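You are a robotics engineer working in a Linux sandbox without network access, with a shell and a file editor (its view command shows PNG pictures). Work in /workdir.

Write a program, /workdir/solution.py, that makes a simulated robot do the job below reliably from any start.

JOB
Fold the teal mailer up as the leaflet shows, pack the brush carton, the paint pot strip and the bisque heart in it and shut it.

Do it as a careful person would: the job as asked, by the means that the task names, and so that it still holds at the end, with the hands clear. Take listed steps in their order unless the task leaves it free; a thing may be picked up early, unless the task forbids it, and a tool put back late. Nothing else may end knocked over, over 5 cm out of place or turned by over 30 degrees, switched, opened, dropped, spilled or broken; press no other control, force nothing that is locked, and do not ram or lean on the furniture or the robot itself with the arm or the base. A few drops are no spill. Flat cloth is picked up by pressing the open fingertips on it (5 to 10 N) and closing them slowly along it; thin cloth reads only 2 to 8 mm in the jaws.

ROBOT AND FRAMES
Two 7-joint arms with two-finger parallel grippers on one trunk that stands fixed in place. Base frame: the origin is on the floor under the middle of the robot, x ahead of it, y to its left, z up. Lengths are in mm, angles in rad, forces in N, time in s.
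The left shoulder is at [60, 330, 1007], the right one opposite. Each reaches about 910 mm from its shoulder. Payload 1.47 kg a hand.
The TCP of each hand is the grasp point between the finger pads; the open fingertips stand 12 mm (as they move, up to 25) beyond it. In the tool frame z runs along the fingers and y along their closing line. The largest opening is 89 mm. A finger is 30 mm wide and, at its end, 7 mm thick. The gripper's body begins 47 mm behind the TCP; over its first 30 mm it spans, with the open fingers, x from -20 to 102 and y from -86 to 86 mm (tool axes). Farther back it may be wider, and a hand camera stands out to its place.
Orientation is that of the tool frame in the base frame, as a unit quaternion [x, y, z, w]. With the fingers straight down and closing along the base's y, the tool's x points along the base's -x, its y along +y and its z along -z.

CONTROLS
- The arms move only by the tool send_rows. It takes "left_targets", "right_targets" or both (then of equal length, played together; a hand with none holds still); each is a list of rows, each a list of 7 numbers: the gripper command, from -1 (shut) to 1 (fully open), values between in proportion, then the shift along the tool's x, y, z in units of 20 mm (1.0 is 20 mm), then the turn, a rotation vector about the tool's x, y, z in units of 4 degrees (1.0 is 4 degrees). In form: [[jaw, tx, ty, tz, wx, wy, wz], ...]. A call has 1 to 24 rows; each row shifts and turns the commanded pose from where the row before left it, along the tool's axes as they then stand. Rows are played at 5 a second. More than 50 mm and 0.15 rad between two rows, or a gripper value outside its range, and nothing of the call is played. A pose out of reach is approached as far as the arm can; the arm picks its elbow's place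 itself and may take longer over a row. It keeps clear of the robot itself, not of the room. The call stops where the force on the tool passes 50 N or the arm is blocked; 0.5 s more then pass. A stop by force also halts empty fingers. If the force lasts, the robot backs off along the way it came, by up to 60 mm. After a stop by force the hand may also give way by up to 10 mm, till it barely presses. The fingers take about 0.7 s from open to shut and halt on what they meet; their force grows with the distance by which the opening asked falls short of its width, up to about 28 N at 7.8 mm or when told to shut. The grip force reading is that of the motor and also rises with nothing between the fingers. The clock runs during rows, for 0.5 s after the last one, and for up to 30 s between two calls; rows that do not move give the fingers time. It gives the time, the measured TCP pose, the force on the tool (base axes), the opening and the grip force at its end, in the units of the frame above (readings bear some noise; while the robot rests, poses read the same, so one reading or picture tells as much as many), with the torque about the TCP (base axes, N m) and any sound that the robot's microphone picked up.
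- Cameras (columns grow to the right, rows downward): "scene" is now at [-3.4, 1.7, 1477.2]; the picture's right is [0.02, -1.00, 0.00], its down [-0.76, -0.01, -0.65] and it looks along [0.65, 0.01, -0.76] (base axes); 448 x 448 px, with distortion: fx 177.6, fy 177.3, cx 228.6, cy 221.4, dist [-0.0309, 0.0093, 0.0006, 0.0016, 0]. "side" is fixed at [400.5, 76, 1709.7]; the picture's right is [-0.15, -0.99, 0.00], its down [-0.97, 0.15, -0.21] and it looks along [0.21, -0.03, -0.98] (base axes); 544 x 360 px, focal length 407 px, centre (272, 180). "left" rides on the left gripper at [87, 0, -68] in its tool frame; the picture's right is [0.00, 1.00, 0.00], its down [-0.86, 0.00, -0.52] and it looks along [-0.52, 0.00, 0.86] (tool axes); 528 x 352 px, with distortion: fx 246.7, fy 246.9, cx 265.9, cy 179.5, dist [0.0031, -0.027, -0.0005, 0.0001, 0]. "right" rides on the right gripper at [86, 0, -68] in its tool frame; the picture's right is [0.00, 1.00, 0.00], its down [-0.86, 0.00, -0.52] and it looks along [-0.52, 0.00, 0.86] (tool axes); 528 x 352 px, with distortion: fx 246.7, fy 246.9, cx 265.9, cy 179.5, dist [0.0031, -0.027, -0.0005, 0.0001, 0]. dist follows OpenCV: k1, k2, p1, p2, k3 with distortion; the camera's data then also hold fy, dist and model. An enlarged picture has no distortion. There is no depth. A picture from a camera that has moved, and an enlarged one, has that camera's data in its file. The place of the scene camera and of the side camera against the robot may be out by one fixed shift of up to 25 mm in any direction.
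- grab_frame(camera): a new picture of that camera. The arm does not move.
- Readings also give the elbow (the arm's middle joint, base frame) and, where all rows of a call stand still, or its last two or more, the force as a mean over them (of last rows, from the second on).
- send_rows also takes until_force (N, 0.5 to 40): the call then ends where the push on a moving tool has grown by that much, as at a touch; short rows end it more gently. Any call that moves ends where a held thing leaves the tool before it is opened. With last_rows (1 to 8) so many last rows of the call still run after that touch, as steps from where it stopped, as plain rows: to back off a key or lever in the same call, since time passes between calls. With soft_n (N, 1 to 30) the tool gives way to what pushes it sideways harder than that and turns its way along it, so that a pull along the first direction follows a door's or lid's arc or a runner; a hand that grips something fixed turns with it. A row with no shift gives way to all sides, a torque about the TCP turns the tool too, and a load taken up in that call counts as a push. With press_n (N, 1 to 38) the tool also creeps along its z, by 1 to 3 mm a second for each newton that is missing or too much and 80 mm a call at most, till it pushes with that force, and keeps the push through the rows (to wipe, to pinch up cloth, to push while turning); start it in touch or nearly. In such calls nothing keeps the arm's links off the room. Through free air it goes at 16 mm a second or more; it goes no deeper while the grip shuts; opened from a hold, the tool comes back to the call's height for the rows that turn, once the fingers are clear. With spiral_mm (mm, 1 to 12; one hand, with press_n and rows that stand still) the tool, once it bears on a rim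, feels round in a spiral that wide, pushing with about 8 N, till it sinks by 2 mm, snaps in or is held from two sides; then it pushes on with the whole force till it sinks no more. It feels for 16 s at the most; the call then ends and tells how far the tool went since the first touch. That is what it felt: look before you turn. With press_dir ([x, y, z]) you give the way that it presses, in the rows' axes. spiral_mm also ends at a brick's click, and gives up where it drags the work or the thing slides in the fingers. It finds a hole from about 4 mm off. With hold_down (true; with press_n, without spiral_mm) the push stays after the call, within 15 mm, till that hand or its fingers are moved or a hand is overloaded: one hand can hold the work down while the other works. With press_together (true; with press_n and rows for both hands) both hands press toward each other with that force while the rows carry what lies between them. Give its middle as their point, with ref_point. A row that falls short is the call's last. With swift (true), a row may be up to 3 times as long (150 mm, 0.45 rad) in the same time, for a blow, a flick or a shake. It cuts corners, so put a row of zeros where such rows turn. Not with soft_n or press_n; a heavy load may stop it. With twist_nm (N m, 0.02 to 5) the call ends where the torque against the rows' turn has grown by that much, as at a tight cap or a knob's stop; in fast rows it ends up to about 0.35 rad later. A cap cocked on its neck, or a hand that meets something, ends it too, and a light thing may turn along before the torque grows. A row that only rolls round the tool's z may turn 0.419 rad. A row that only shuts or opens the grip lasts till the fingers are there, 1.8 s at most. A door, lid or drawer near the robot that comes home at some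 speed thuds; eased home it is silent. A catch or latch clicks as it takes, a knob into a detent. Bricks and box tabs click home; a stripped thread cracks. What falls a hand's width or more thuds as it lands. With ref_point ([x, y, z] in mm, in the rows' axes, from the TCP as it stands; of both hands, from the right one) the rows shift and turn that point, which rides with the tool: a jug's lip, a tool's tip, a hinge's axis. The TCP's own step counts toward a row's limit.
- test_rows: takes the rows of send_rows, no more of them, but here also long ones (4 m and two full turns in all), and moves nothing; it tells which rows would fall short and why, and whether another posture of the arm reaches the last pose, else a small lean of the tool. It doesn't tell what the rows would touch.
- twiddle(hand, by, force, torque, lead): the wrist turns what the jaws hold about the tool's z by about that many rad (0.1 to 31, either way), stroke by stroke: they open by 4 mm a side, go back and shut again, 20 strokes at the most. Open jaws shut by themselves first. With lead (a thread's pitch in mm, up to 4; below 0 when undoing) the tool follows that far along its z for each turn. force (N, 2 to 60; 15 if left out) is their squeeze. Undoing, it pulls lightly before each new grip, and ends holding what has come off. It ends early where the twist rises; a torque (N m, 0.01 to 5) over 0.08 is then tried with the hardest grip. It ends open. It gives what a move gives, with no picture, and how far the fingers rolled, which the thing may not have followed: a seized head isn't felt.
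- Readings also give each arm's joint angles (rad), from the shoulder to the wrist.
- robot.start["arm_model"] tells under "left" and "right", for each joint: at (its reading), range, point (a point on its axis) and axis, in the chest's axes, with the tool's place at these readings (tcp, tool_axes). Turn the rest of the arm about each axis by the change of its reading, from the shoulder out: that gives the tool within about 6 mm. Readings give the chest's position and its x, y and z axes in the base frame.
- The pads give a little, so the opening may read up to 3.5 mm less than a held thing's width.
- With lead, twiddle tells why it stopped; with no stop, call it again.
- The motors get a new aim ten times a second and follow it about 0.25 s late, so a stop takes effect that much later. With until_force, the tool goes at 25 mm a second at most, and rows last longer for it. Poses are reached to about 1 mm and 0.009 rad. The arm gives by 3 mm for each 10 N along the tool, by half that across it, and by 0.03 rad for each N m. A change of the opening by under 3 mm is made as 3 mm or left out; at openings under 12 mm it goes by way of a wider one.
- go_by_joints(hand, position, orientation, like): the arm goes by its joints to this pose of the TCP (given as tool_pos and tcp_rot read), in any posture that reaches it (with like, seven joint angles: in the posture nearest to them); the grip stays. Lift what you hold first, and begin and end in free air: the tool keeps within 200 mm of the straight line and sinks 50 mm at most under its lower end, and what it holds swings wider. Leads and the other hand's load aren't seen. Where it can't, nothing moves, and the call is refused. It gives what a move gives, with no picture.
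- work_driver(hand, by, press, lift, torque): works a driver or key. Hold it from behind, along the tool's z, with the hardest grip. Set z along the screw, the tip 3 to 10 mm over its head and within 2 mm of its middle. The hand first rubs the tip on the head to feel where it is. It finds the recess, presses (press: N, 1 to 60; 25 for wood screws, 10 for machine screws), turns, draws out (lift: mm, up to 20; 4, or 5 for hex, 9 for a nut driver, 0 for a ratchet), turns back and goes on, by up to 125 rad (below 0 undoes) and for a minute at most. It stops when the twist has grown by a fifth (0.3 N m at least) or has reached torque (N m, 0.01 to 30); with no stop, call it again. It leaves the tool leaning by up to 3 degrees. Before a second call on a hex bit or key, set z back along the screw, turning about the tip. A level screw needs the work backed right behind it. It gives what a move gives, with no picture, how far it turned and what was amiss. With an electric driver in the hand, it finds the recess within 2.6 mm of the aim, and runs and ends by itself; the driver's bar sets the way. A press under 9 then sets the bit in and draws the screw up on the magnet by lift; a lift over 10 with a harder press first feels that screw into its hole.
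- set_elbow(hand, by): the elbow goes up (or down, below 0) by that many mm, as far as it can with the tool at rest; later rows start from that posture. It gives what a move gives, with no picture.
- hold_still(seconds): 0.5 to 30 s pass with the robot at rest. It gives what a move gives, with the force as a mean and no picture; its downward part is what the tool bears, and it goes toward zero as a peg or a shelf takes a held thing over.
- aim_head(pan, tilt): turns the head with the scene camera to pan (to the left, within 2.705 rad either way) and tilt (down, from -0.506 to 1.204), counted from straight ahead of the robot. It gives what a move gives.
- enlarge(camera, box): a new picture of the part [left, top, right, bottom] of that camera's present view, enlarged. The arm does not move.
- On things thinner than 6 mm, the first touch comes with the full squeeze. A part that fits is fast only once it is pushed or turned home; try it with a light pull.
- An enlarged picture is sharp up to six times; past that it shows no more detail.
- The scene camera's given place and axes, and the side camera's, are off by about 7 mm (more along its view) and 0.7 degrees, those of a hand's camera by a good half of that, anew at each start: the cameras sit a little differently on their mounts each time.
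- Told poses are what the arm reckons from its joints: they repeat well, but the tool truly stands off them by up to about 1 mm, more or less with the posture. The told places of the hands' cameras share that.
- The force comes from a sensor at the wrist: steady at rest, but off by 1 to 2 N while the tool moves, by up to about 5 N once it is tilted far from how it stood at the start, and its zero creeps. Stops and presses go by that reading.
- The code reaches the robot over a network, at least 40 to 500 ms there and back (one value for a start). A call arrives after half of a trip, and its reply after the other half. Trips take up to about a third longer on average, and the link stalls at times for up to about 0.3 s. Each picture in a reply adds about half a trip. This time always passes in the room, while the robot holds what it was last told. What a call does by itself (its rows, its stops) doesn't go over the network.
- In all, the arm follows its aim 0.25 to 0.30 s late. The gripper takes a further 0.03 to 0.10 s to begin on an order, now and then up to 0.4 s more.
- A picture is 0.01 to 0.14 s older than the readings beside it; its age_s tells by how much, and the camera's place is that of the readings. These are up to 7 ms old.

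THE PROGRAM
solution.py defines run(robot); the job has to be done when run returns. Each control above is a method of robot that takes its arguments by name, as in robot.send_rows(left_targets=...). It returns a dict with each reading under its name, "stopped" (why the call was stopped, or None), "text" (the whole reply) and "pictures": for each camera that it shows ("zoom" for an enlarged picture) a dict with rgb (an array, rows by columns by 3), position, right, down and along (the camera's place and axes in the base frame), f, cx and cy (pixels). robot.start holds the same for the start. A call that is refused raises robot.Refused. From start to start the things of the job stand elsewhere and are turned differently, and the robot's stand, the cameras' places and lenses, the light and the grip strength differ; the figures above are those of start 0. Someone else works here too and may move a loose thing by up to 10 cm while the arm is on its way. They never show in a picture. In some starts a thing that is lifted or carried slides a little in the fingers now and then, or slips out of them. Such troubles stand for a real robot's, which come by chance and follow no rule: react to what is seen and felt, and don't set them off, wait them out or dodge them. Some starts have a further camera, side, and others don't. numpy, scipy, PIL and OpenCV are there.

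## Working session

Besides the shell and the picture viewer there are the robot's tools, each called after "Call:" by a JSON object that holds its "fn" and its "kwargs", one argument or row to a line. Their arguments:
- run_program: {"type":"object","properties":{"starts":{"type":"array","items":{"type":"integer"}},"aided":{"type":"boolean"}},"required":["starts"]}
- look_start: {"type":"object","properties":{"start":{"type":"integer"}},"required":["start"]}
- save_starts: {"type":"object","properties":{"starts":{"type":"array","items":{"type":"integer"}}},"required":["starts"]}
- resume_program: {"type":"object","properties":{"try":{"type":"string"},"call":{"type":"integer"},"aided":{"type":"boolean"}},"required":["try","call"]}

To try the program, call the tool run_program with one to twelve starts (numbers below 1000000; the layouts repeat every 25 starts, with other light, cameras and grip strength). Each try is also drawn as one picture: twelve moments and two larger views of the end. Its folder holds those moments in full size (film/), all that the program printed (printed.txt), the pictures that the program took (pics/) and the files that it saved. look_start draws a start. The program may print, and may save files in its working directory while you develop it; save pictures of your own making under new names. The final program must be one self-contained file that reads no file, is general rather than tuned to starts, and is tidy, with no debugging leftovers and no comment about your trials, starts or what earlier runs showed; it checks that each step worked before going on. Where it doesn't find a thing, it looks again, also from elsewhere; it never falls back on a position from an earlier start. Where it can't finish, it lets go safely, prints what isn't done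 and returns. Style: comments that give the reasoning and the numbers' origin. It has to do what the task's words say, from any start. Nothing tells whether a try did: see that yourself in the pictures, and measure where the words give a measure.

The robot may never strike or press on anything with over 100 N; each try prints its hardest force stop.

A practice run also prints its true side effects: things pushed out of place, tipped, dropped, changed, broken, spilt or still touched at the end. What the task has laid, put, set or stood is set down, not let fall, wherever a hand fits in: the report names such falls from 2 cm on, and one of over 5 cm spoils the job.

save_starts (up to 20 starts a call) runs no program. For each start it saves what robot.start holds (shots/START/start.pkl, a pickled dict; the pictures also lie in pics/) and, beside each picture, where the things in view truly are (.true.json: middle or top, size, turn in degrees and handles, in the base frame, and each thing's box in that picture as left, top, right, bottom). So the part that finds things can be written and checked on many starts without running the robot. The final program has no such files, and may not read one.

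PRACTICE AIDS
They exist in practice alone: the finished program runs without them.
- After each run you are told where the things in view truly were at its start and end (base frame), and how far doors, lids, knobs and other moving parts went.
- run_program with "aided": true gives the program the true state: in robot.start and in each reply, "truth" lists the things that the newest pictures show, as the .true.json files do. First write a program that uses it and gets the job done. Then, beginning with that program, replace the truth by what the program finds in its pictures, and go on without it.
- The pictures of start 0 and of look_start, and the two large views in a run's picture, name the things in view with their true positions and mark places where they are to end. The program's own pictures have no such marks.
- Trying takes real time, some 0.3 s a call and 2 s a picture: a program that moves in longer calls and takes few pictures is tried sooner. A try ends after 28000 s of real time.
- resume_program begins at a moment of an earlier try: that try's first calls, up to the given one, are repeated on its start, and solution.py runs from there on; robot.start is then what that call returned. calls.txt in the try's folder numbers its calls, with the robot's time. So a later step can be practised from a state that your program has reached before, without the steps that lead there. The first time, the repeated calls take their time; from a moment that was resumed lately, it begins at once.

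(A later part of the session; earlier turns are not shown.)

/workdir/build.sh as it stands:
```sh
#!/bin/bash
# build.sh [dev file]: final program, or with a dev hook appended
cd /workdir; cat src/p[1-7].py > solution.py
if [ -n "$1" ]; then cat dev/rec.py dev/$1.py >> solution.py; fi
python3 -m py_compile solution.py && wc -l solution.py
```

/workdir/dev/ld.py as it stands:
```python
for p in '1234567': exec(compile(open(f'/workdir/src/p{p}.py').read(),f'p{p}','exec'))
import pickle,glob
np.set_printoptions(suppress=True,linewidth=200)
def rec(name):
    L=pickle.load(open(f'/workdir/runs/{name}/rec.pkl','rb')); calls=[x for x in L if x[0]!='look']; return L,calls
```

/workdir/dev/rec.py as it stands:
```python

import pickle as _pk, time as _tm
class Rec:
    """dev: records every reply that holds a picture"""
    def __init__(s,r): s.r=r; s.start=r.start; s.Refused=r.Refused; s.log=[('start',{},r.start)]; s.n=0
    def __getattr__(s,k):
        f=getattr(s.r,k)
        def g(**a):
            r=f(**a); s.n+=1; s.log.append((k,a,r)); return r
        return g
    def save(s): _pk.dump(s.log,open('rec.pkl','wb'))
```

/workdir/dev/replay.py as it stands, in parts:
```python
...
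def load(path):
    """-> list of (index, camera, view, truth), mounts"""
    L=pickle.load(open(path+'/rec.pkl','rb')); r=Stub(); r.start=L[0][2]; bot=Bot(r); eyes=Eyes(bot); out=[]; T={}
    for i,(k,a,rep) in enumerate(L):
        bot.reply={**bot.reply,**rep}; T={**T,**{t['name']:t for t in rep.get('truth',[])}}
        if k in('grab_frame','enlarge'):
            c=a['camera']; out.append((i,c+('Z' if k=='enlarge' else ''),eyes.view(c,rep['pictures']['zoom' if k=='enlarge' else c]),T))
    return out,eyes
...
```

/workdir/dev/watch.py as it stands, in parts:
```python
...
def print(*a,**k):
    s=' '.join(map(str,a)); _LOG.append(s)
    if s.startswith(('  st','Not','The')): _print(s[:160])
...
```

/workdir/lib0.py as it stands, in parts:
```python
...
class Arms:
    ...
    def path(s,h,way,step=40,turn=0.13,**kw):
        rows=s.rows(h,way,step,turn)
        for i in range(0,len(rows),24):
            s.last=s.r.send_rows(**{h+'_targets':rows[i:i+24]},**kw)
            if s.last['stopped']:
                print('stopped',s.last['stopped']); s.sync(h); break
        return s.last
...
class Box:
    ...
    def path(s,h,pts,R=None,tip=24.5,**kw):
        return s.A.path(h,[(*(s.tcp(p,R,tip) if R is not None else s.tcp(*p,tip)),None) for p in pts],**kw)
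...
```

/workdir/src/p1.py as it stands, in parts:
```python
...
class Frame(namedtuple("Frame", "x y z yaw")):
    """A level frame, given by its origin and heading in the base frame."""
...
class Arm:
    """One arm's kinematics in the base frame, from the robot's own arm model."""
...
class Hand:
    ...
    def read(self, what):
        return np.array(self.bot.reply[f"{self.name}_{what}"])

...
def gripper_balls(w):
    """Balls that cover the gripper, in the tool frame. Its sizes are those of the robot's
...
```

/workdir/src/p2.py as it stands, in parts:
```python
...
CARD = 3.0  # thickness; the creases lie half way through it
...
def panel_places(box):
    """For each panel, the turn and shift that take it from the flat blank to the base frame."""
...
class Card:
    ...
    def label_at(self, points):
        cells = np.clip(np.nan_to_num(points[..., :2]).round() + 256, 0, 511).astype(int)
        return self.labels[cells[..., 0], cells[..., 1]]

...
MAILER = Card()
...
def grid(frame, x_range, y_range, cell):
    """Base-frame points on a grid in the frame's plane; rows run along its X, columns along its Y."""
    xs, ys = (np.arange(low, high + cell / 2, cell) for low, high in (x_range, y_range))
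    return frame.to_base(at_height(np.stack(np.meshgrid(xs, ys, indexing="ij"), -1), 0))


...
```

```bash
cd /workdir && python3 dev/calls.py 070_start316 330 342 left | cut -c1-170; echo; python3 dev/calls.py 070_start316 330 342 right | cut -c1-170; sed -n 24,33p runs/070_start316/log.txt | cut -c1-200; python3 - <<'E'
exec(open('/workdir/dev/ld.py').read())
for n,a,b in(('070_start302',46,56),('070_start306',26,36)):
    L,C=rec(n); print(n)
    for i in range(a,b):
        k,aa,r=C[i]
        if 'right_tool_pos' in r: print(i,k,len(aa.get('right_targets',[])),r['right_tool_pos'],r['right_force'],r['right_grip_width'],r['right_joint angles'],[l for l in r['text'].split('\n') if 'short' in l or 'limit' in l or 'reach' in l])
E
```

```text
330 send l 1  [45.3, 185.3, 110.3, 250.0, 15.4, 42.4, 0.0] F [0.4, 0.1, 0.6] Fo [-0.0, 1.0, 3.0] g 16.1  
331 go_b  0 {'hand': 'left'} [45.2, 185.6, 110.7, 250.1, 15.4, 42.2, 0.0] F [0.2, -0.1, 0.7] Fo [-0.0, -0.0, 3.0] g 16.2  
332 go_b  0 {'hand': 'left'} [44.8, 186.3, 110.4, 250.1, 15.4, 42.2, 0.0] F [0.1, -0.0, 0.6] Fo [-0.0, -1.0, 3.0] g 16.2  
333 send l 1  [44.7, 186.2, 110.0, 250.0, 15.5, 42.3, 0.0] F [0.4, 0.3, 0.6] Fo [0.0, 0.0, 3.0] g 16.4  
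334 send l 11  [-9.1, 215.5, 100.5, 180.3, -0.3, 44.8, 0.0] F [0.2, -0.1, 0.7] Fo [0.0, -0.0, 3.0] g 16.0  
335 send l 3  [-9.6, 225.3, 29.7, 180.2, -0.2, 51.9, 0.0] F [0.2, -0.3, 0.7] Fo [0.0, -1.0, 3.0] g 15.7  
336 send r 5  [-9.6, 225.1, 29.9, 180.2, -0.2, 51.9, 0.0] F [0.2, -0.2, 0.6] Fo [0.0, -1.0, 2.0] g 16.7  
337 send l 4  [-9.7, 175.9, 18.0, 180.1, 0.1, 51.9, 0.0] F [0.3, -0.1, 0.2] Fo [-0.0, -0.0, 2.0] g 16.3  
338 send lr 8  [-9.3, 182.4, 27.9, 180.2, -0.2, 51.9, 0.0] F [0.2, -0.2, 0.4] Fo [-3.0, -4.0, 13.0] g 16.0  
339 send l 16  [-9.5, 92.1, 96.4, 180.1, -0.0, 55.0, 0.0] F [0.0, 0.1, 0.3] Fo [-2.0, -3.0, 13.0] g 16.8  
340 send l 11  [-9.6, 104.4, 71.6, 180.0, -0.3, 54.7, 50.4] F [0.4, 0.1, 0.6] Fo [-2.0, -3.0, 12.0] g 0.1  
341 send l 5  [-9.4, 80.4, 70.2, 180.0, 0.0, 56.6, 50.4] F [0.4, -0.1, 0.6] Fo [-2.0, -3.0, 13.0] g 0.1  

330 send l 1  [-46.0, 28.1, 18.8, 89.9, 0.1, 26.9, 2.9] F [-0.3, -0.5, 3.2] Fo [0.0, -0.0, 1.0] g 17.1  
331 go_b  0 {'hand': 'left'} [-45.9, 28.1, 18.8, 89.9, 0.1, 26.9, 2.9] F [-0.2, 0.2, 3.3] Fo [0.0, 0.0, 1.0] g 17.4  
332 go_b  0 {'hand': 'left'} [-45.8, 28.1, 18.8, 89.9, -0.1, 26.9, 2.9] F [-0.3, 0.8, 3.4] Fo [0.0, 0.0, 1.0] g 17.1  
333 send l 1  [-45.8, 28.1, 18.8, 89.9, -0.1, 26.9, 2.9] F [0.2, -0.2, 3.3] Fo [0.0, -0.0, 1.0] g 17.4  
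334 send l 11  [-45.8, 28.1, 18.7, 89.9, -0.1, 26.9, 2.9] F [0.1, 0.0, 3.3] Fo [0.0, 0.0, 1.0] g 16.3  
335 send l 3  [-45.7, 28.0, 18.7, 89.9, -0.1, 26.9, 2.9] F [0.2, 0.6, 3.0] Fo [0.0, 0.0, 1.0] g 17.2  
336 send r 5  [-45.6, 34.2, 31.1, 90.0, 0.1, 40.8, 2.9] F [0.2, 0.7, 1.7] Fo [0.0, 0.0, 1.0] g 17.5  
337 send l 4  [-46.0, 33.9, 31.1, 89.9, 0.2, 40.9, 2.9] F [-0.3, 0.2, 2.0] Fo [0.0, 0.0, 0.0] g 17.1  
338 send lr 8  [-44.1, 30.3, 27.1, 89.9, -0.1, 27.6, 3.2] F [-2.6, 4.0, 13.0] Fo [0.0, 0.0, 0.0] g 17.0  
339 send l 16  [-43.9, 29.9, 27.1, 89.9, -0.3, 27.6, 3.2] F [-2.3, 3.3, 12.6] Fo [0.0, -0.0, 0.0] g 17.3  
340 send l 11  [-43.7, 29.8, 26.9, 89.9, -0.2, 27.5, 3.2] F [-1.9, 3.2, 12.4] Fo [0.0, -0.0, 1.0] g 17.1  
341 send l 5  [-43.8, 29.6, 26.9, 89.9, -0.2, 27.5, 3.2] F [-2.1, 3.1, 12.7] Fo [0.0, 0.0, 1.0] g 17.2  
fold the right front ear in
    [216 t=430] (568,181,19.9) err(-0.6,0.4,-0.1) F=81 B=84 lfe=98/95 lbe=96/94 rbe=-17 mf ([0.4], 1.9)
    [230 t=462] (568,258,-42.3) err(-1.1,-2.2,0.7) F=90/90 B=80/79 lfe=98/95 lbe=96/94 rbe=-16/-15 mf ([0.47], 1.6)
    [245 t=485] (568,258,-42.3) err(-1.2,-3.1,0.7) F=90/90 B=78/79 lfe=98/95 lbe=96/94 rfe=102/94 rbe=-15/-15 mf ([0.44], 1.6)
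fold the right back ear in
    [259 t=507] (568,258,-42.3) err(-1.7,-2.7,0.7) F=90/90 B=83/83 lfe=98/95 lbe=96/94 rfe=102/94 rbe=100/94 mf ([0.53], 1.6)
roll the right wall over
    [298 t=574] (567,258,-42.5) err(-1.4,-2.3,0.5) F=91/90 B=87/89 lfe=98/95 lbe=96/94 rfe=90/90 rbe=90 rw=93 rt=90 ri=90/92 mf ([0.53], 1.4)
roll the left wall over
    [306 t=587] (569,184,19.6) err(-0.8,-1.0,0.6) F=90/90 B=89/89 lfe=98/95 lbe=96/94 rfe=90/90 rbe=90 rw=93 rt=90/87 ri=90/92 mf ([0.27], 0.8)
070_start302
46 send_rows 4 [549.7, -146.0, 779.7] [0.2, -0.1, 0.1] 65.1 [-0.358, 0.806, 0.929, 1.787, -0.813, 1.169, -0.131] []
47 send_rows 1 [549.8, -145.9, 780.0] [0.2, 0.1, 0.2] 44.5 [-0.36, 0.806, 0.929, 1.787, -0.813, 1.169, -0.131] []
48 send_rows 3 [549.2, -145.9, 805.9] [0.5, -0.1, -0.4] 44.5 [-0.377, 0.759, 0.96, 1.782, -0.77, 1.206, -0.155] []
49 send_rows 18 [704.1, -334.0, 805.9] [-0.1, 0.7, -0.8] 44.5 [-0.333, 1.115, 0.714, 0.929, -0.611, 1.492, 0.232] []
50 send_rows 2 [705.8, -338.5, 789.1] [0.4, -0.2, -0.5] 44.5 [-0.333, 1.141, 0.7, 0.927, -0.614, 1.466, 0.227] []
51 send_rows 8 [705.7, -338.0, 780.6] [0.4, -0.1, 0.4] 44.5 [-0.332, 1.152, 0.695, 0.932, -0.614, 1.449, 0.229] []
52 send_rows 1 [705.7, -338.0, 780.6] [0.2, 0.0, -0.1] 54.2 [-0.333, 1.152, 0.695, 0.932, -0.614, 1.449, 0.229] []
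53 send_rows 4 [704.7, -336.0, 830.2] [0.2, 0.3, -0.2] 54.2 [-0.321, 1.086, 0.7, 0.899, -0.581, 1.534, 0.216] []
55 send_rows 6 [685.4, -336.4, 991.5] [0.2, -0.3, -0.2] 54.2 [-0.127, 1.035, 0.572, 0.405, -0.473, 1.962, 0.096] ['right hand out of reach, approached as far as the arm can: row 6 (row 6: the arm is stretched; short by 30.0 mm and 0.0 rad)']
070_start306
26 send_rows 1 [749.3, -210.1, 803.0] [0.5, 0.9, 1.8] 48.0 [-0.045, 1.103, 0.686, 1.026, -1.075, 1.316, 1.908] []
27 send_rows 4 [752.0, -217.8, 783.6] [0.2, 0.9, 0.6] 48.0 [-0.049, 1.131, 0.667, 1.023, -1.082, 1.286, 1.909] []
28 send_rows 1 [751.9, -217.9, 783.4] [0.2, 1.0, 0.8] 27.6 [-0.051, 1.133, 0.667, 1.023, -1.082, 1.286, 1.909] []
29 send_rows 3 [752.0, -217.8, 808.1] [0.4, 0.6, 0.5] 27.6 [-0.051, 1.093, 0.672, 1.019, -1.058, 1.318, 1.888] []
30 send_rows 24 [693.0, -236.3, 809.0] [0.1, -0.2, 0.5] 27.6 [-0.833, 1.037, 1.117, 1.789, -1.157, 0.66, 0.173] []
31 send_rows 24 [653.2, -245.0, 808.8] [0.5, -0.8, -0.2] 27.6 [-0.614, 1.361, 1.365, 1.164, -0.897, 1.599, -1.871] []
32 send_rows 8 [637.6, -241.4, 809.2] [0.6, -0.2, -0.3] 27.6 [-0.443, 1.335, 1.312, 1.016, -0.965, 1.801, -2.423] []
33 send_rows 2 [637.7, -242.2, 791.7] [0.8, -0.2, -0.1] 27.6 [-0.452, 1.375, 1.332, 1.025, -1.005, 1.789, -2.416] []
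34 send_rows 10 [637.7, -242.0, 783.8] [0.6, 0.2, 0.2] 27.6 [-0.452, 1.384, 1.321, 1.028, -1.007, 1.775, -2.419] []
35 send_rows 1 [637.7, -242.0, 783.8] [0.4, -0.1, -0.4] 37.5 [-0.452, 1.384, 1.321, 1.03, -1.007, 1.775, -2.417] []
```

```bash
cd /workdir && sed -n '3,12p;39,64p' runs/070_start318/log.txt | sed 's/ lfe.*ri=[0-9/]*//' | cut -c1-150; python3 - <<'E'
exec(open('/workdir/dev/ld.py').read())
L,C=rec('070_start318')
for i in range(401,413):
    k,aa,r=C[i]
    if 'left_tool_pos' in r: print(i,k,len(aa.get('left_targets',[])),r['left_tool_pos'],r['left_force'],r['left_grip_width'],r['left_gripper_force'])
last=None
for i,(k,a,r) in enumerate(C):
    for t in r.get('truth',[]) if k in('grab_frame','enlarge') else []:
        if t['name']=='paint pot strip':
            v=(np.round(t['centre']).tolist(),round(t['yaw']))
            if v!=last: print(i,v); last=v
E
sed -n '/^class Planner/,$p' src/p6.py
```

```text
    table 750.0 430 270 -420 {'brush': [716.0, -356.0, -169.0], 'paint': [688.0, 220.0, -102.0], 'bisqu': [623.0, -329.0, -72.0]}
make room for the work
    [21] fetch paint pot strip left Grip(turn=0, lean=-12) move_on_table [796.0, 168.0, 750.0, 0.0] z 33
lift the back wall
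    [46 t=113] (591,-118,-19.8) err(-0.9,-0.7,0.2) mf ([0.33], 2.4)
    [53] STOP stopped in row 3 (left hand): the held thing left the tool; the commanded pose is now the measured one
    [57 t=140] (531,64,0.6) err(-1.1,-0.4,0.6) mf ([0.72], 1.8)
    [66 t=151] (531,63,0.6) err(-0.6,-0.8,0.6) mf ([0.97], 2.5)
    [76 t=167] (490,79,-0.0) err(-0.8,-1.6,-0.0) lbe=-10/-0 mf ([0.83], 1.9)
    [100 t=220] (486,77,-0.6) err(-0.0,-2.4,0.4) B=72/71 mf ([1.54], 2.6)
    [374 t=647] (571,83,0.5) err(0.3,-1.6,0.5) F=90 B=92 L=-10 mf ([0.76], 0.6)
    [374] fetch brush carton right Grip(turn=270, lean=12) put_in_box [548.0, -77.0, 750.0, -90.0] z 33
    [387 t=669] (571,84,-0.5) err(-0.0,-1.4,-0.5) F=90/90 B=92/89 L=-8/-6 mf ([0.47], 0.8)
pack the paint pot strip
    [401 t=694] (572,84,0.4) err(1.1,-2.2,0.4) F=90 B=93 L=-10 mf ([1.03], 0.8)
    [401] fetch paint pot strip left Grip(turn=0, lean=-12) move_on_table [700.0, 216.0, 750.0, 0.0] z 157
    [409] STOP stopped in row 13 (left hand): the held thing left the tool; the commanded pose is now the measured one
  starting over, as stopped in row 13 (left hand): the held thing left the tool; the commanded pose is now the measured one
    [417 t=742] (572,84,0.4) err(1.2,-2.1,0.4) F=90 B=93 L=-10 mf ([0.98], 0.5)
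    [436 t=783] (572,84,0.4) err(1.1,-2.2,0.4) F=90 B=93 L=-11 mf ([0.94], 0.8)
    [436] fetch paint pot strip left Grip(turn=0, lean=-12) move_on_table [556.0, -120.0, 750.0, -90.0] z 33
    [461 t=841] (556,82,-11.8) err(2.3,-1.8,0.2) F=90 B=94 L=-9/-4 mf ([1.09], 1.0)
    [464 t=841] (556,82,-11.9) err(2.2,-1.8,0.1) F=90 B=94 L=-10/-4 mf ([1.11], 0.8)
    [464] fetch paint pot strip right Grip(turn=270, lean=12) put_in_box [498.0, -70.0, 750.0, -102.0] z 33
    [476 t=861] (555,82,-13.2) err(1.2,-1.6,-1.2) F=91/90 B=95/90 L=-10/-4 mf ([1.44], 0.7)
pack the bisque heart
    [490 t=884] (558,82,-12.7) err(2.1,-1.6,0.3) F=90 B=94 L=-12/-7 mf ([1.24], 0.9)
    [490] fetch bisque heart right Grip(turn=90, lean=12) put_in_box [498.0, -69.0, 750.0, 77.0] z 33
    [503 t=908] (557,82,-13.9) err(1.4,-1.3,-0.9) F=91/90 B=94/90 L=-11/-7 mf ([1.43], 0.7)
fold the left wing in
    [517 t=931] (558,82,-12.6) err(2.5,-1.5,0.4) F=89 B=94 L=-13/-7 mf ([1.22], 0.7)
    [544 t=970] (554,85,-12.1) err(0.9,-1.6,-0.1) F=90 B=92 L=-10 mf ([1.15], 1.1)
fold the right wing and the tuck flap in
    [547 t=970] (553,85,-12.0) err(0.8,-1.7,0.0) F=90 B=92 L=-9 mf ([1.11], 0.6)
    [583 t=1030] (553,90,-11.2) err(1.2,-1.3,-0.2) F=90 B=91 T=55 rwg=104/104 mf ([1.23], 1.1)
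shut the lid
402 go_by_joints 0 [551.2, 303.6, 1014.5] [0.1, 0.1, -0.9] 0.0 22.8
403 go_by_joints 0 [731.6, 182.1, 1023.0] [-0.1, 0.1, -0.8] 0.0 22.7
404 send_rows 7 [779.7, 169.8, 829.9] [0.1, 0.2, -0.3] 43.6 0.1
406 send_rows 1 [786.2, 170.5, 802.0] [-0.3, 0.1, -0.4] 43.6 0.1
407 send_rows 4 [790.8, 170.1, 781.6] [0.3, 0.6, -0.6] 43.6 0.0
408 send_rows 1 [790.9, 170.2, 781.8] [0.3, 0.8, -0.5] 23.6 27.3
409 send_rows 13 [789.6, 169.7, 931.9] [0.1, 0.4, -0.7] 12.8 0.1
410 send_rows 6 [769.3, 169.4, 1018.7] [-0.1, 0.3, 0.2] 15.7 0.1
411 send_rows 1 [767.8, 169.7, 1024.0] [-0.1, 0.6, -0.4] 15.7 0.0
412 go_by_joints 0 [552.4, 303.3, 1014.1] [-0.1, 0.2, 0.1] 15.7 0.2
2 ([689.0, 220.0, 758.0], -102)
36 ([794.0, 169.0, 758.0], 0)
415 ([793.0, 169.0, 758.0], -1)
451 ([556.0, -120.0, 758.0], -90)
474 ([499.0, -70.0, 784.0], -102)
475 ([499.0, -70.0, 785.0], -102)
483 ([577.0, 78.0, 761.0], -103)
542 ([574.0, 81.0, 761.0], -102)
581 ([573.0, 85.0, 761.0], -102)
604 ([575.0, 85.0, 761.0], -102)
643 ([579.0, 87.0, 761.0], -101)
class Planner:
    """Finds hand, grip and way for moving one thing, clear of everything else that is known."""

    def __init__(self, job, thing, box):
        self.job, self.thing, self.box, self.table = job, thing, box, job.table
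        job.bot.frame = job.table.frame
        turns, shifts = panel_places(box)
        flat = grid(Frame(0, 0, CARD / 2, 0), (-104, 240), (-204, 204), 8).reshape(-1, 3)
        panels = MAILER.label_at(flat)
        card = (turns[panels] @ flat[..., None])[panels >= 0, :, 0] + shifts[panels[panels >= 0]]
        self.others = [footprint(other, place) + 10 * Z for other, place in job.places.items() if other is not thing]
        self.card = cKDTree(card[card[:, 2] > self.table.z + 10])
        self.rest = cKDTree(np.vstack([self.table.obstacles, *self.others]))
        self.slack, self.height = 0, CARRY

    def first(self, *makers):
        """The first plan that one of the makers comes up with; without slack, and low, if it can."""
        resorts = (0, CARRY), *itertools.product((SLACK, 1.4 * SLACK, 2 * SLACK), (CARRY, OVER_LID))
        for (self.slack, self.height), make in itertools.product(resorts, makers):
            plan = make()
            if plan:
                return plan
        return None

    def room(self, hand, pose):
        """The gripper's clearance, less the 4 mm by which things may be off."""
        tcp, axes = tool_place(hand.to_base(pose))
        balls = gripper_balls(round(pose.w))
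        middles = balls[:, :3] @ axes.T + tcp
        gaps = np.minimum(self.card.query(middles)[0], self.rest.query(middles)[0] + self.slack)
        return (gaps - balls[:, 3]).min() - 4

    def reaches(self, hand, pose):
        """Whether the arm gets to a base-frame pose with its elbow bent and its forearm off the tall things."""
        joints = hand.arm.posture(pose, EASY_SWIVEL)
        if joints is None or joints[Arm.ELBOW] < 0.6:
            return False
        forearm = np.linspace(*hand.arm.forward(joints)[2][[Arm.ELBOW, Arm.WRIST]], 12)
        return self.rest.query(forearm)[0].min() + self.slack > ARM_RADIUS

    def can_hold(self, hand, pose):
        wide = opened(pose, min(OPEN, pose.w + 20))
        return (all(self.room(hand, part) > 0 for part in (wide, backed(wide, 50), raised(wide, 50), raised(wide, 110)))
                and all(self.reaches(hand, hand.to_base(part)) for part in (backed(wide, 50), pose)))

    def route(self, hand, grip, start, end):
        """The roomiest of some ways between two poses that keep over the table, or None.
        They are straight or bowed, and the hand turns all along, or early or late."""
        first, last = np.array([start[:3], end[:3]]) + self.height * Z
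        aside = np.cross(Z, unit(last - first + 1e-6))
        ways = []
        for bow, turning in itertools.product((0, 40, -40, 80, -80, 120, -120), ((0, 1), (0, 0.3), (0.75, 1))):
            shares = np.union1d(np.linspace(0, 1, 17), np.linspace(*turning, int(abs(end.spin - start.spin) / 15)))
            points = first + np.outer(shares, last - first) + np.outer(bow * np.sin(np.pi * shares), aside)
            if not self.table.at(self.table.free, points * (1, hand.side, 1)).all():
                continue
            spins = np.interp(shares, turning, (start.spin, end.spin))
            way = [Pose(*point, spin, *lean, start.w)
                   for point, spin, lean in zip(points, spins, grip.lean * np.transpose(cos_sin(spins)))]
            rooms = np.array(list(itertools.takewhile(lambda mm: mm > 0, (self.room(hand, pose) for pose in way))))
            if len(rooms) == len(way):
                ways.append(((np.maximum(12 - rooms, 0) ** 2).mean() + abs(bow) / 700, way))
        return next((way for _, way in sorted(ways)
                     if all(self.reaches(hand, hand.to_base(pose)) for pose in way)), None)

    def holds(self, place, turns=(0, 180, 90, 270), leans=(0, -12, 12, -24, 24)):
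        """The hands and grips that can take the thing from a place, the nearer hand first."""
        if self.thing is HEART:  # it can also be held between a flank and the lobe opposite
            turns = (0, 90, 180, 270, 45, 135, 225, 315)
        for hand in sorted(self.job.hands, key=lambda hand: np.linalg.norm(hand.arm.shoulder - place[:3])):
            for grip in itertools.starmap(Grip, itertools.product(turns, leans)):
                pose = holding(hand, self.thing, place, grip)
                if self.can_hold(hand, pose):
                    yield hand, grip, pose

    def to_box(self, place):
        """To the box's side, with a grip and a hand that can go on from there to the thing's slot."""
        box, (x, z) = self.box, SLOTS[self.thing]
        side = np.sign(frame_of(box).to_local(place[:3])[1])
        for hand, grip, start in self.holds(place, *PACK_GRIPS):
            goal = in_box(box, -25, 160 * side, 0, grip)
            gate, slot = (holding(hand, self.thing, frame, grip) for frame in (goal, in_box(box, x, 0, z, grip)))
            needed = [hand.to_base(pose) for pose in (raised(gate, OVER_WALL), raised(slot, OVER_WALL - z), slot)]
            if all(self.reaches(hand, pose) for pose in needed):
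                way = self.route(hand, grip, start, gate)
                if way:
                    return Plan(put_in_box, hand, grip, way, goal)
        return None

    def to_table(self, place, spots, suits):
        """To the first of some spots that can be got to, in a turn that suits."""
        holds, suits = list(self.holds(place)), cache(suits)
        for spot, (hand, grip, start) in itertools.product(spots, holds[:16]):
            for spin in sorted((190, 270, 360, 450), key=lambda spin: abs(spin - start.spin)):
                goal = Frame(*spot, wrap(mirrored(Pose(0, 0, 0, spin, 0, 0, 0), hand.side).spin - grip.turn))
                end = holding(hand, self.thing, goal, grip)
                if self.can_hold(hand, end) and suits(goal):
                    way = self.route(hand, grip, start, end)
                    if way:
                        return Plan(move_on_table, hand, grip, way, goal)
        return None

    def spots(self, shunned, near):
        """Places for the thing outside a zone, with the whole of it on free table, nearest first."""
        table = self.table
        barred = table.grown(shunned | ~table.free, self.thing.length / 2 + 8)
        if self.others:
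            barred |= table.grown(table.hull(self.others), 75)
        spots = table.points[::6, ::6][~barred[::6, ::6]]
        stretch = np.min([np.linalg.norm((spots - hand.arm.shoulder)[:, :2], axis=1) for hand in self.job.hands], 0)
        cost = np.linalg.norm(spots - near, axis=1) + 3 * np.maximum(stretch - 680, 0)
        return spots[np.argsort(cost)][:25]


def search(job, thing):
    """Look for a thing all over the table, from several places."""
    table = job.table
    middle = np.array([np.mean(Table.X_RANGE), table.left - 330, table.z])
    for x, y, spin in ((0, 210, 450), (60, 230, 190), (0, 200, 290)):
        job.bot.frame = Frame(table.front + 80, *middle[1:], 0)
        job.fly(Pose(x, y, LOOK_HEIGHT, spin, 0, 0, OPEN))
        views = [job.eyes.zoom(middle, 430), job.eyes.grab("left"), job.eyes.grab("right")]
        place = find_thing(thing, views, middle, 480)
        if place and table.at(table.free, np.array(place[:3])):
            job.places[thing] = place
            break
    job.go_home()
    return thing in job.places


def withdraw(hand):
    """From over a thing, up and back towards the shoulder, to where a move by joints can begin."""
    aim = hand.to_base(Pose(z=FLY_HEIGHT))
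    away = aim[:2] - hand.arm.shoulder[:2]
    x, y = aim[:2] - unit(away) * max(0, np.linalg.norm(away) - 620)
    hand.go(hand.to_own(aim._replace(x=x, y=y)))


def fetch(job, thing, plan):
    """Take the thing and carry it along the plan's way. It may have been moved meanwhile, so the
    last look is from 5 cm; if it isn't there, the hand withdraws and this tells False."""
    hand, place = plan.hand, job.places.pop(thing)
    job.bot.frame = job.table.frame
    pose = holding(hand, thing, place, plan.grip)
    width, wide = pose.w, min(OPEN, pose.w + 20)
    hand.other.fly(AWAY)
    hand.fly(opened(pose, wide)._replace(z=FLY_HEIGHT))
    hand.go(Pose(), backed(opened(pose, wide), 50))
    seen = find_thing(thing, [job.eyes.grab(hand.name)], np.array(place[:3]), 110, place)
    if not seen or not same_place(seen, place):
        if seen:
            job.places[thing] = seen
        withdraw(hand)
        job.go_home()
        return False
    turn = wrap(seen.yaw - place.yaw, 180)
    place = seen._replace(yaw=place.yaw + turn)
    pose = opened(holding(hand, thing, place, plan.grip, pose.spin + hand.side * turn), wide)
    # The carton's ends leave only 2 mm a side, so a finger may land on one: then try a little aside.
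    for aside in (0, 2.5, -2.5):
        down = Pose(*(pose[:3] + aside * tool_axes(*pose[3:6])[:, 1]), *pose[3:])
        hand.go(backed(down, 20))
        if not hand.go(down, step=5, until_force=4):
            break
        hand.go(backed(hand.pose, 12))
    else:
        raise Failed(f"the fingers don't get round the {thing.name}")
    hand.go(opened(hand.pose, width - 9), step=OPEN)  # 8 mm short gives the full squeeze
    if abs(hand.width - width + 1) > 5:
        raise Failed(f"the {thing.name} is not in the jaws; they read {hand.width:.1f} mm")
    hand.holds = thing
    hand.go(raised(hand.pose, plan.way[0].z - holding(hand, thing, place, plan.grip).z), step=12)
    hand.go(*(opened(pose, hand.aim.w) for pose in plan.way[1:]), step=25)
    return True


def put_down(hand, thing, place, grip):
    """Lower the thing to its place till it stands there, let go, and rise 5 cm."""
    pose = holding(hand, thing, place, grip, hand.pose.spin)
    hand.go(raised(opened(pose, hand.aim.w), 9), step=15, until_force=8)
    hand.set_down()
    hand.go(raised(opened(pose, hand.aim.w), 50), step=15)


def move_on_table(job, thing, plan):
    if fetch(job, thing, plan):
        put_down(plan.hand, thing, plan.goal, plan.grip)
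        seen = find_thing(thing, [job.eyes.grab(plan.hand.name)], np.array(plan.goal[:3]), 60, plan.goal)
        if seen:
            job.places[thing] = seen
        withdraw(plan.hand)
        job.go_home()


def work_zone(job):
    """The part of the table that the blank and the low fingers will sweep."""
    start, goal = frame_of(job.box), edge_stage(job)
    boxes = [flat_blank(Frame(*frame)) for frame in np.linspace(start._replace(yaw=wrap(start.yaw)), goal, 12)]
    boxes += [{**flat_blank(side_stage(job, hand)), "back": 60} for hand in job.hands]
    zone = job.table.hull([np.vstack(MAILER.surfaces(box)[0]) for box in boxes[11:]])
    zone |= np.any([job.table.cover(box) for box in boxes], axis=0)
    return job.table.grown(zone, 22)


def lid_stage(job):
    """Where the box is packed and shut. It stands square, for both hands lie flat beside it at once."""
    return job.stage(work_depth(job), 450, 0)


def square_box(job):
    """Leave the box at that place, if it isn't near it yet."""
    if job.right.holds or not job.is_at(lid_stage(job), 35, 25, 15):
        # Of free hands, it is the one whose wrist turns so far.
        hand = job.right if job.right.holds or wrap(job.box["yaw"]) > 0 else job.left
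        bring_box(job, hand, lid_stage(job))
        let_box_go(job, hand)
        job.bot.both(Pose(z=FLY_HEIGHT))
        job.go_home()


def packing_planner(job, thing):
    """A planner for the time when the open box will stand at that place."""
    walls = [name for name in PANELS if name.split()[-1] not in ("floor", "lid", "flap", "wing")]
    return Planner(job, thing, {**flat_blank(lid_stage(job)), **dict.fromkeys(walls, 90)})


def in_the_way(job):
    """The things that lie where the mailer will be worked on, or that the box would bar the way to."""
    zone = work_zone(job)

    def stays(thing, place):
        if job.table.at(zone, footprint(thing, place)).any():
            return False
        planner = packing_planner(job, thing)
        planner.slack = SLACK
        return any(planner.holds(place))

    return [thing for thing in THINGS if thing not in job.places or not stays(thing, job.places[thing])]


def clear_the_way(job):
    """Set aside the things that are in the way; best so that they can go straight to the box later."""
    for thing in in_the_way(job):
        if thing not in job.places and not search(job, thing):
            raise Failed(f"the {thing.name} is nowhere to be seen")
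        if thing in in_the_way(job):
            planner, later, place = Planner(job, thing, job.box), packing_planner(job, thing), job.places[thing]
            to_spot = partial(planner.to_table, place, planner.spots(work_zone(job), place[:3]))
            plan = planner.first(partial(to_spot, later.to_box), partial(to_spot, lambda goal: any(later.holds(goal))))
            if not plan:
                raise Failed(f"there is no way to set the {thing.name} aside")
            move_on_table(job, thing, plan)


def look_in_box(job, thing, hand):
    """From over the box, see whether the thing lies inside: on the floor or on another one."""
    job.bot.frame = box = frame_of(job.box)
    hand.go(Pose(z=OVER_BOX.z), OVER_BOX)
    view = job.eyes.grab(hand.name)
    for z in (CARD, CARD + THING_HEIGHT):
        seen = find_thing(thing, [view], box.to_base(z * Z), 60)
        if seen and (abs(box.to_local(seen[:3])[:2]) < (WALL_X, EAR_Y)).all():
            job.packed.add(thing)
    hand.go(Pose(-25, 120, 130, 220), Pose(-25, 200, FLY_HEIGHT, 270))
    job.go_home()


def put_in_box(job, thing, plan):
    """The thing is carried low to the box's side, and only there lifted over the wall."""
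    hand, grip, (x, z) = plan.hand, plan.grip, SLOTS[thing]
    if fetch(job, thing, plan):
        job.look()
        slot = in_box(job.box, x, 0, z, grip)
        over = raised(opened(holding(hand, thing, slot, grip), hand.aim.w), OVER_WALL - z)
        hand.go(Pose(z=over.z), over, step=20)
        put_down(hand, thing, slot, grip)
        job.put_in.add(thing)
        look_in_box(job, thing, hand)


def pack(job, thing):
    """Put a thing in its slot. If no hand can take it there from where it lies, it is first laid
    beside the box, turned so that one can."""
    square_box(job)
    if thing not in job.places:  # it slipped, was moved, or wasn't seen in the box
        job.bot.frame = frame_of(job.box)
        job.left.go(Pose(-25, 120, 150, 220, -PACK_LEAN, 0), raised(OVER_BOX, 30))
        look_in_box(job, thing, job.left)
        if thing in job.packed or not search(job, thing):
            job.packed |= job.put_in & {thing}  # hidden in the box, then, where it was felt to stand
            return
    job.look()
    planner, place = Planner(job, thing, job.box), job.places[thing]
    box = frame_of(job.box)
    near = box.to_base([-25, 180 * np.sign(box.to_local(place[:3])[1]), 0])
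    spots = planner.spots(job.table.grown(job.table.cover(job.box), 30), near)
    plan = planner.first(partial(planner.to_box, place), partial(planner.to_table, place, spots, planner.to_box))
    if not plan:
        raise Failed(f"there is no way to get the {thing.name} to the box")
    plan.action(job, thing, plan)
```

```bash
cd /workdir && python3 - <<'E'
exec(open('/workdir/dev/ld.py').read())
L,C=rec('070_start318')
for i in range(436,462):
    k,aa,r=C[i]
    if 'left_tool_pos' in r: print(i,k[:4],len(aa.get('left_targets',[])),len(aa.get('right_targets',[])),r['left_tool_pos'],r['left_force'],r['left_grip_width'],r['right_tool_pos'])
    else:
        for t in r.get('truth',[]):
            if t['name']=='teal mailer': print(i,'   box',np.round(t['centre']).tolist(),t['yaw'])
E
grep -n "^SLACK\|^CARRY\|OVER_LID =" -A1 src/p6.py; sed -n 1,60p src/p6.py
```

```text
436    box [571.0, 86.0, 751.0] -90.0
437 go_b 0 0 [552.2, 303.4, 1013.8] [0.1, 0.3, -0.7] 0.0 [399.9, -438.3, 1023.1]
438 go_b 0 0 [741.2, 179.3, 1022.8] [0.0, 0.3, -0.6] 0.0 [400.1, -438.4, 1022.9]
439 send 7 0 [774.6, 170.9, 831.6] [-0.2, 0.5, -0.4] 43.9 [400.1, -438.3, 1022.9]
440    box [571.0, 86.0, 751.0] -90.0
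441 send 1 0 [784.8, 171.1, 801.0] [-0.2, 0.6, -1.0] 43.9 [400.2, -438.2, 1022.9]
442 send 4 0 [789.0, 170.2, 782.4] [0.2, 0.3, -0.5] 43.9 [400.1, -438.3, 1022.9]
443 send 1 0 [789.1, 170.5, 782.7] [0.1, 0.4, -0.4] 23.6 [400.1, -438.3, 1022.9]
444 send 3 0 [788.4, 170.9, 807.7] [0.3, 0.3, -0.8] 23.6 [400.1, -438.3, 1022.9]
445 send 24 0 [582.2, -106.1, 808.8] [-0.3, 0.2, 0.1] 23.6 [400.1, -438.3, 1022.9]
446 send 2 0 [555.5, -115.1, 807.3] [0.1, 0.3, -0.3] 23.6 [400.1, -438.3, 1022.9]
447 send 2 0 [555.8, -115.1, 790.3] [0.5, 0.4, -0.3] 23.6 [400.1, -438.3, 1022.9]
448 send 9 0 [556.2, -115.5, 782.7] [0.2, 0.7, -0.1] 23.6 [400.1, -438.3, 1022.9]
449 send 1 0 [556.3, -115.5, 782.6] [0.3, 0.6, -0.5] 33.7 [400.1, -438.3, 1022.9]
450 send 4 0 [556.0, -114.0, 831.1] [0.5, 0.6, -0.5] 33.7 [400.1, -438.3, 1022.9]
451    box [554.0, 84.0, 751.0] -102.0
452 send 6 0 [519.7, -80.0, 1023.2] [0.2, 0.4, -0.3] 33.7 [400.1, -438.3, 1022.9]
453 go_b 0 0 [552.0, 304.4, 1013.9] [-0.2, 0.6, -0.6] 33.7 [400.2, -438.1, 1022.9]
454 go_b 0 0 [552.0, 304.0, 1014.1] [-0.1, 0.3, -0.2] 33.7 [552.5, -136.5, 1014.3]
455 send 1 1 [552.1, 303.9, 1014.1] [-0.1, 0.3, -0.2] 0.0 [552.2, -136.5, 1014.3]
456 go_b 0 0 [552.1, 303.9, 1014.1] [-0.1, 0.3, -0.1] 0.0 [552.2, -136.5, 1014.3]
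457 go_b 0 0 [552.1, 303.9, 1014.1] [-0.1, 0.3, -0.2] 0.0 [552.2, -136.5, 1014.4]
458 send 1 1 [552.1, 303.9, 1014.1] [-0.2, 0.2, -0.1] 0.0 [552.2, -136.5, 1014.3]
459    box [554.0, 84.0, 751.0] -102.0
460    box [554.0, 84.0, 751.0] -102.0
461    box [554.0, 84.0, 751.0] -102.0
12:CARRY = 26  # a carried thing's underside: just over the other things, so that a slip does no harm
13-OVER_WALL = 73  # likewise, 13 mm over the box's walls
14:OVER_LID = 150  # the last resort, where no way leads round the box; the gripper then clears the open lid
15-# The box is only wide enough for jaws that close along Y, so the long things go in by their ends.
--
25:SLACK = 16
26-


# ------------------------------------------------------- picking things up, packing

# turn: the bearing of the camera's side in the thing's frame. lean: towards the camera's side.
# A hand only leans about its closing line, and keeps that lean, so the thing stays level.
Grip = namedtuple("Grip", "turn lean")
# How a thing is moved: by which routine, hand and grip, through which poses, and to which place.
Plan = namedtuple("Plan", "action hand grip way goal")

AWAY = Pose(400, 430, FLY_HEIGHT, 270, 0, 20, 0)  # the idle hand, in the table's frame
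CARRY = 26  # a carried thing's underside: just over the other things, so that a slip does no harm
OVER_WALL = 73  # likewise, 13 mm over the box's walls
OVER_LID = 150  # the last resort, where no way leads round the box; the gripper then clears the open lid
# The box is only wide enough for jaws that close along Y, so the long things go in by their ends.
# Leaning 12 degrees to the front keeps the gripper off the lid. The carton and the strip lie side
# by side with room for a finger's edge between them, the heart on both. (X, Z) of their undersides:
SLOTS = {CARTON: (-14, CARD), STRIP: (22, CARD), HEART: (4, CARD + THING_HEIGHT)}
PACK_LEAN = 12
PACK_GRIPS = (90, 270), (PACK_LEAN,)  # turns and leans
# From here a hand's camera sees the box's floor over the front wall.
OVER_BOX = Pose(15, 20, 90, 180, -PACK_LEAN, 0, OPEN)
# The outline of a tall thing takes in up to 40 mm of its shadow, and the balls round a finger are
# generous. So if there is no other way, the planner lets them overlap: by this much, at last by twice that.
SLACK = 16


def span(thing, grip):
    return thing.length if grip.turn % 180 == 90 else thing.width


def raised(pose, mm):
    return pose._replace(z=pose.z + mm)


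def holding(hand, thing, place, grip, spin=None):
    """The hand's own pose for a thing that lies at a place. The pads' lower corner stays 4 mm up."""
    height = 4 + 15 * abs(cos_sin(grip.lean)[1])
    x, y, z, own_spin = hand.to_own(Pose(place.x, place.y, place.z + height, place.yaw + grip.turn, 0, 0, 0))[:4]
    spin = 150 + (own_spin - 150) % 360 if spin is None else spin
    return Pose(x, y, z, spin, *(grip.lean * np.array(cos_sin(spin))), span(thing, grip))


def in_box(box, x, y, z, grip):
    """The place of a thing at this point of the box, held with the hand's camera to the front."""
    return Frame(*frame_of(box).to_base([x, y, z]), box["yaw"] + 180 - grip.turn)


class Planner:
    """Finds hand, grip and way for moving one thing, clear of everything else that is known."""

    def __init__(self, job, thing, box):
        self.job, self.thing, self.box, self.table = job, thing, box, job.table
        job.bot.frame = job.table.frame
        turns, shifts = panel_places(box)
        flat = grid(Frame(0, 0, CARD / 2, 0), (-104, 240), (-204, 204), 8).reshape(-1, 3)
        panels = MAILER.label_at(flat)
        card = (turns[panels] @ flat[..., None])[panels >= 0, :, 0] + shifts[panels[panels >= 0]]
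        self.others = [footprint(other, place) + 10 * Z for other, place in job.places.items() if other is not thing]
        self.card = cKDTree(card[card[:, 2] > self.table.z + 10])
```

```bash
cd /workdir && python3 - <<'E'
exec(open('/workdir/dev/ld.py').read())
L,C=rec('070_start318')
n=0
for k,a,r in L:
    if k=='look':
        if n<=440: box=a['box']
        elif n<470: box2=a['box']
    else: n+=1
print({k:round(float(v)) for k,v in box.items()})
turns,shifts=panel_places(box)
flat=grid(Frame(0,0,CARD/2,0),(-104,240),(-204,204),4).reshape(-1,3); panels=MAILER.label_at(flat)
card=(turns[panels]@flat[...,None])[panels>=0,:,0]+shifts[panels[panels>=0]]
card=card[card[:,2]>760]
T=cKDTree(card)
r=C[444][2]; p=np.array(r['left_tool_pos']); R=Rotation.from_quat(r['left_tcp_rot']).as_matrix()
B=gripper_balls(24)
arm=Arm(C[0][2],'left'); 
print(r['left_joint angles'],C[445][2]['left_joint angles'],C[445][2]['text'][-400:])
for row_ in C[445][1]['left_targets']:
    p=p+R@(20*np.array(row_[1:4])); R=R@Rotation.from_rotvec(np.radians(4*np.array(row_[4:]))).as_matrix()
    d,i=T.query(B[:,:3]@R.T+p); g=d-B[:,3]; j=g.argmin()
    loc=(card-p)@R; near=loc[np.argmin(np.hypot(loc[:,0],loc[:,1]))]
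    print(np.round(p).tolist(),'x-axis',np.round(R[:,0],2).tolist(),'gap',round(g[j]),'ball',B[j].round().tolist(),'card',np.round(loc[i[j]]).tolist())
E
```

```text
{'x': 572, 'y': 84, 'z': 750, 'yaw': 0, 'floor': 0, 'front': 90, 'back': 93, 'lid': -10, 'flap': 1, 'left front ear': 90, 'left back ear': 90, 'left wall': 89, 'left top': 90, 'left inner': 90, 'left wing': -1, 'right front ear': 90, 'right back ear': 90, 'right wall': 92, 'right top': 90, 'right inner': 90, 'right wing': -1}
[-0.093, 1.143, 0.672, 0.944, -0.752, 1.045, 0.499] [0.009, 1.103, 1.023, 1.349, -0.862, 1.012, -0.408]  -0.6]
right_wrist_torque: [-0.1, -0.04, -0.02]
right_grip_width: 0.0
right_gripper_force: 22.8
right_joint angles: [-2.384, 0.654, 2.14, 2.183, -0.195, 1.403, -1.656]
right_elbow: [-22.9, -469.0, 1257.2]
left joints allow a turn about the tool's z of: [2.793, -4.189]
chest position: [-0.2, 0.2, 1007.1]
chest axes: [[1.0, 0.0, 0.0], [0.0, 1.0, 0.0], [0.0, 0.0, 1.0]]
head pan, tilt: [-0.202, 0.838]
[785.0, 157.0, 808.0] x-axis [0.98, -0.07, 0.21] gap 70 ball [0.0, 0.0, -175.0, 54.0] card [-121.0, 27.0, -162.0]
[782.0, 143.0, 808.0] x-axis [0.97, -0.11, 0.21] gap 66 ball [0.0, 0.0, -175.0, 54.0] card [-118.0, 20.0, -161.0]
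[781.0, 129.0, 808.0] x-axis [0.96, -0.16, 0.21] gap 65 ball [0.0, 0.0, -175.0, 54.0] card [-116.0, 21.0, -161.0]
[779.0, 116.0, 808.0] x-axis [0.96, -0.21, 0.21] gap 64 ball [0.0, 0.0, -175.0, 54.0] card [-115.0, 23.0, -161.0]
[777.0, 103.0, 808.0] x-axis [0.94, -0.25, 0.21] gap 62 ball [0.0, 0.0, -175.0, 54.0] card [-112.0, 28.0, -160.0]
[775.0, 90.0, 808.0] x-axis [0.93, -0.3, 0.21] gap 61 ball [0.0, 26.0, -145.0, 46.0] card [-100.0, 60.0, -158.0]
[773.0, 77.0, 808.0] x-axis [0.92, -0.34, 0.21] gap 57 ball [0.0, 26.0, -145.0, 46.0] card [-95.0, 65.0, -157.0]
[770.0, 64.0, 807.0] x-axis [0.9, -0.39, 0.21] gap 54 ball [0.0, 26.0, -145.0, 46.0] card [-92.0, 65.0, -156.0]
[767.0, 52.0, 807.0] x-axis [0.88, -0.43, 0.21] gap 50 ball [0.0, 26.0, -145.0, 46.0] card [-85.0, 70.0, -155.0]
[764.0, 40.0, 807.0] x-axis [0.86, -0.47, 0.21] gap 46 ball [0.0, 26.0, -145.0, 46.0] card [-81.0, 70.0, -154.0]
[755.0, 18.0, 807.0] x-axis [0.81, -0.55, 0.21] gap 39 ball [0.0, 26.0, -145.0, 46.0] card [-77.0, 60.0, -153.0]
[744.0, -2.0, 807.0] x-axis [0.75, -0.63, 0.21] gap 32 ball [0.0, 26.0, -145.0, 46.0] card [-73.0, 55.0, -144.0]
[731.0, -21.0, 807.0] x-axis [0.69, -0.7, 0.21] gap 27 ball [0.0, 26.0, -145.0, 46.0] card [-71.0, 42.0, -144.0]
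[716.0, -38.0, 807.0] x-axis [0.61, -0.76, 0.21] gap 19 ball [0.0, 26.0, -95.0, 46.0] card [-50.0, 64.0, -78.0]
[698.0, -53.0, 807.0] x-axis [0.54, -0.82, 0.21] gap 8 ball [0.0, 26.0, -95.0, 46.0] card [-46.0, 47.0, -77.0]
[678.0, -66.0, 807.0] x-axis [0.46, -0.87, 0.21] gap 1 ball [0.0, 26.0, -95.0, 46.0] card [-41.0, 31.0, -72.0]
[667.0, -72.0, 807.0] x-axis [0.41, -0.89, 0.21] gap 1 ball [0.0, 26.0, -95.0, 46.0] card [-40.0, 21.0, -72.0]
[656.0, -78.0, 807.0] x-axis [0.37, -0.91, 0.21] gap 3 ball [0.0, 26.0, -95.0, 46.0] card [-41.0, 12.0, -72.0]
[644.0, -83.0, 807.0] x-axis [0.33, -0.92, 0.21] gap 7 ball [0.0, 26.0, -95.0, 46.0] card [-41.0, 1.0, -72.0]
[632.0, -88.0, 807.0] x-axis [0.28, -0.94, 0.21] gap 5 ball [0.0, -26.0, -95.0, 46.0] card [-42.0, -9.0, -73.0]
[620.0, -93.0, 807.0] x-axis [0.23, -0.95, 0.21] gap 4 ball [0.0, -26.0, -95.0, 46.0] card [-44.0, -19.0, -73.0]
[608.0, -98.0, 807.0] x-axis [0.19, -0.96, 0.21] gap 6 ball [0.0, -26.0, -95.0, 46.0] card [-47.0, -29.0, -74.0]
[595.0, -102.0, 807.0] x-axis [0.14, -0.97, 0.21] gap 11 ball [0.0, -26.0, -95.0, 46.0] card [-51.0, -40.0, -74.0]
[582.0, -106.0, 807.0] x-axis [0.09, -0.97, 0.21] gap 18 ball [0.0, -26.0, -95.0, 46.0] card [-56.0, -50.0, -75.0]
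```

```bash
cd /workdir && python3 - <<'E'
import pickle,glob,os,numpy as np
for d in sorted(glob.glob('/workdir/runs/05[689]_*')+glob.glob('/workdir/runs/065_*')+glob.glob('/workdir/runs/070_*')):
    try: L=pickle.load(open(d+'/rec.pkl','rb'))
    except Exception: continue
    C=[x for x in L if x[0]!='look']
    last={}; gripped=False; out=[]
    for i,(k,a,r) in enumerate(C):
        for s in('left','right'):
            if r.get(f'{s}_gripper_force',0)>10 and r[f'{s}_grip_width']>20:
                p=np.array(r[f'{s}_tool_pos'][:2])
                for n in list(last):
                    if n!='teal mailer' and np.linalg.norm(p-last[n][0])<30: del last[n]
            if f'{s}_tool_pos' in r and r[f'{s}_tool_pos'][2]<800 and 'teal mailer' in last and np.linalg.norm(np.array(r[f'{s}_tool_pos'][:2])-last['teal mailer'][0])<200: del last['teal mailer']
        for t in r.get('truth',[]) if k in('grab_frame','enlarge','start') else []:
            n=t['name']
            if n in('paint pot strip','brush carton','bisque heart','teal mailer') and t['centre'][2]<759.5:
                c=np.array(t['centre'][:2])
                if n in last and np.linalg.norm(c-last[n][0])>12: out.append((n,last[n][1],i,round(float(np.linalg.norm(c-last[n][0])))))
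                last[n]=(c,i)
    if out: print(os.path.basename(d),out)
E
```

```text
056_start26 [('brush carton', 370, 374, 53), ('brush carton', 374, 382, 15)]
056_start34 [('paint pot strip', 389, 393, 68)]
059_start94 [('bisque heart', 460, 475, 59)]
065_start100 [('brush carton', 20, 25, 67), ('brush carton', 25, 33, 14)]
065_start116 [('bisque heart', 35, 43, 65), ('bisque heart', 43, 51, 21)]
065_start122 [('paint pot strip', 464, 473, 72)]
070_start307 [('paint pot strip', 432, 436, 64)]
070_start317 [('paint pot strip', 20, 25, 66), ('paint pot strip', 25, 33, 33)]
070_start318 [('teal mailer', 440, 451, 17)]
```

```bash
cd /workdir && ./build.sh && md5sum solution.py && python3 -m py_compile solution.py && awk 'length>120' solution.py | wc -l && grep -c "truth\|open(" solution.py
```

```text
2066 solution.py
df096d8f204ece2cff7d52e28707c845  solution.py
0
0
```

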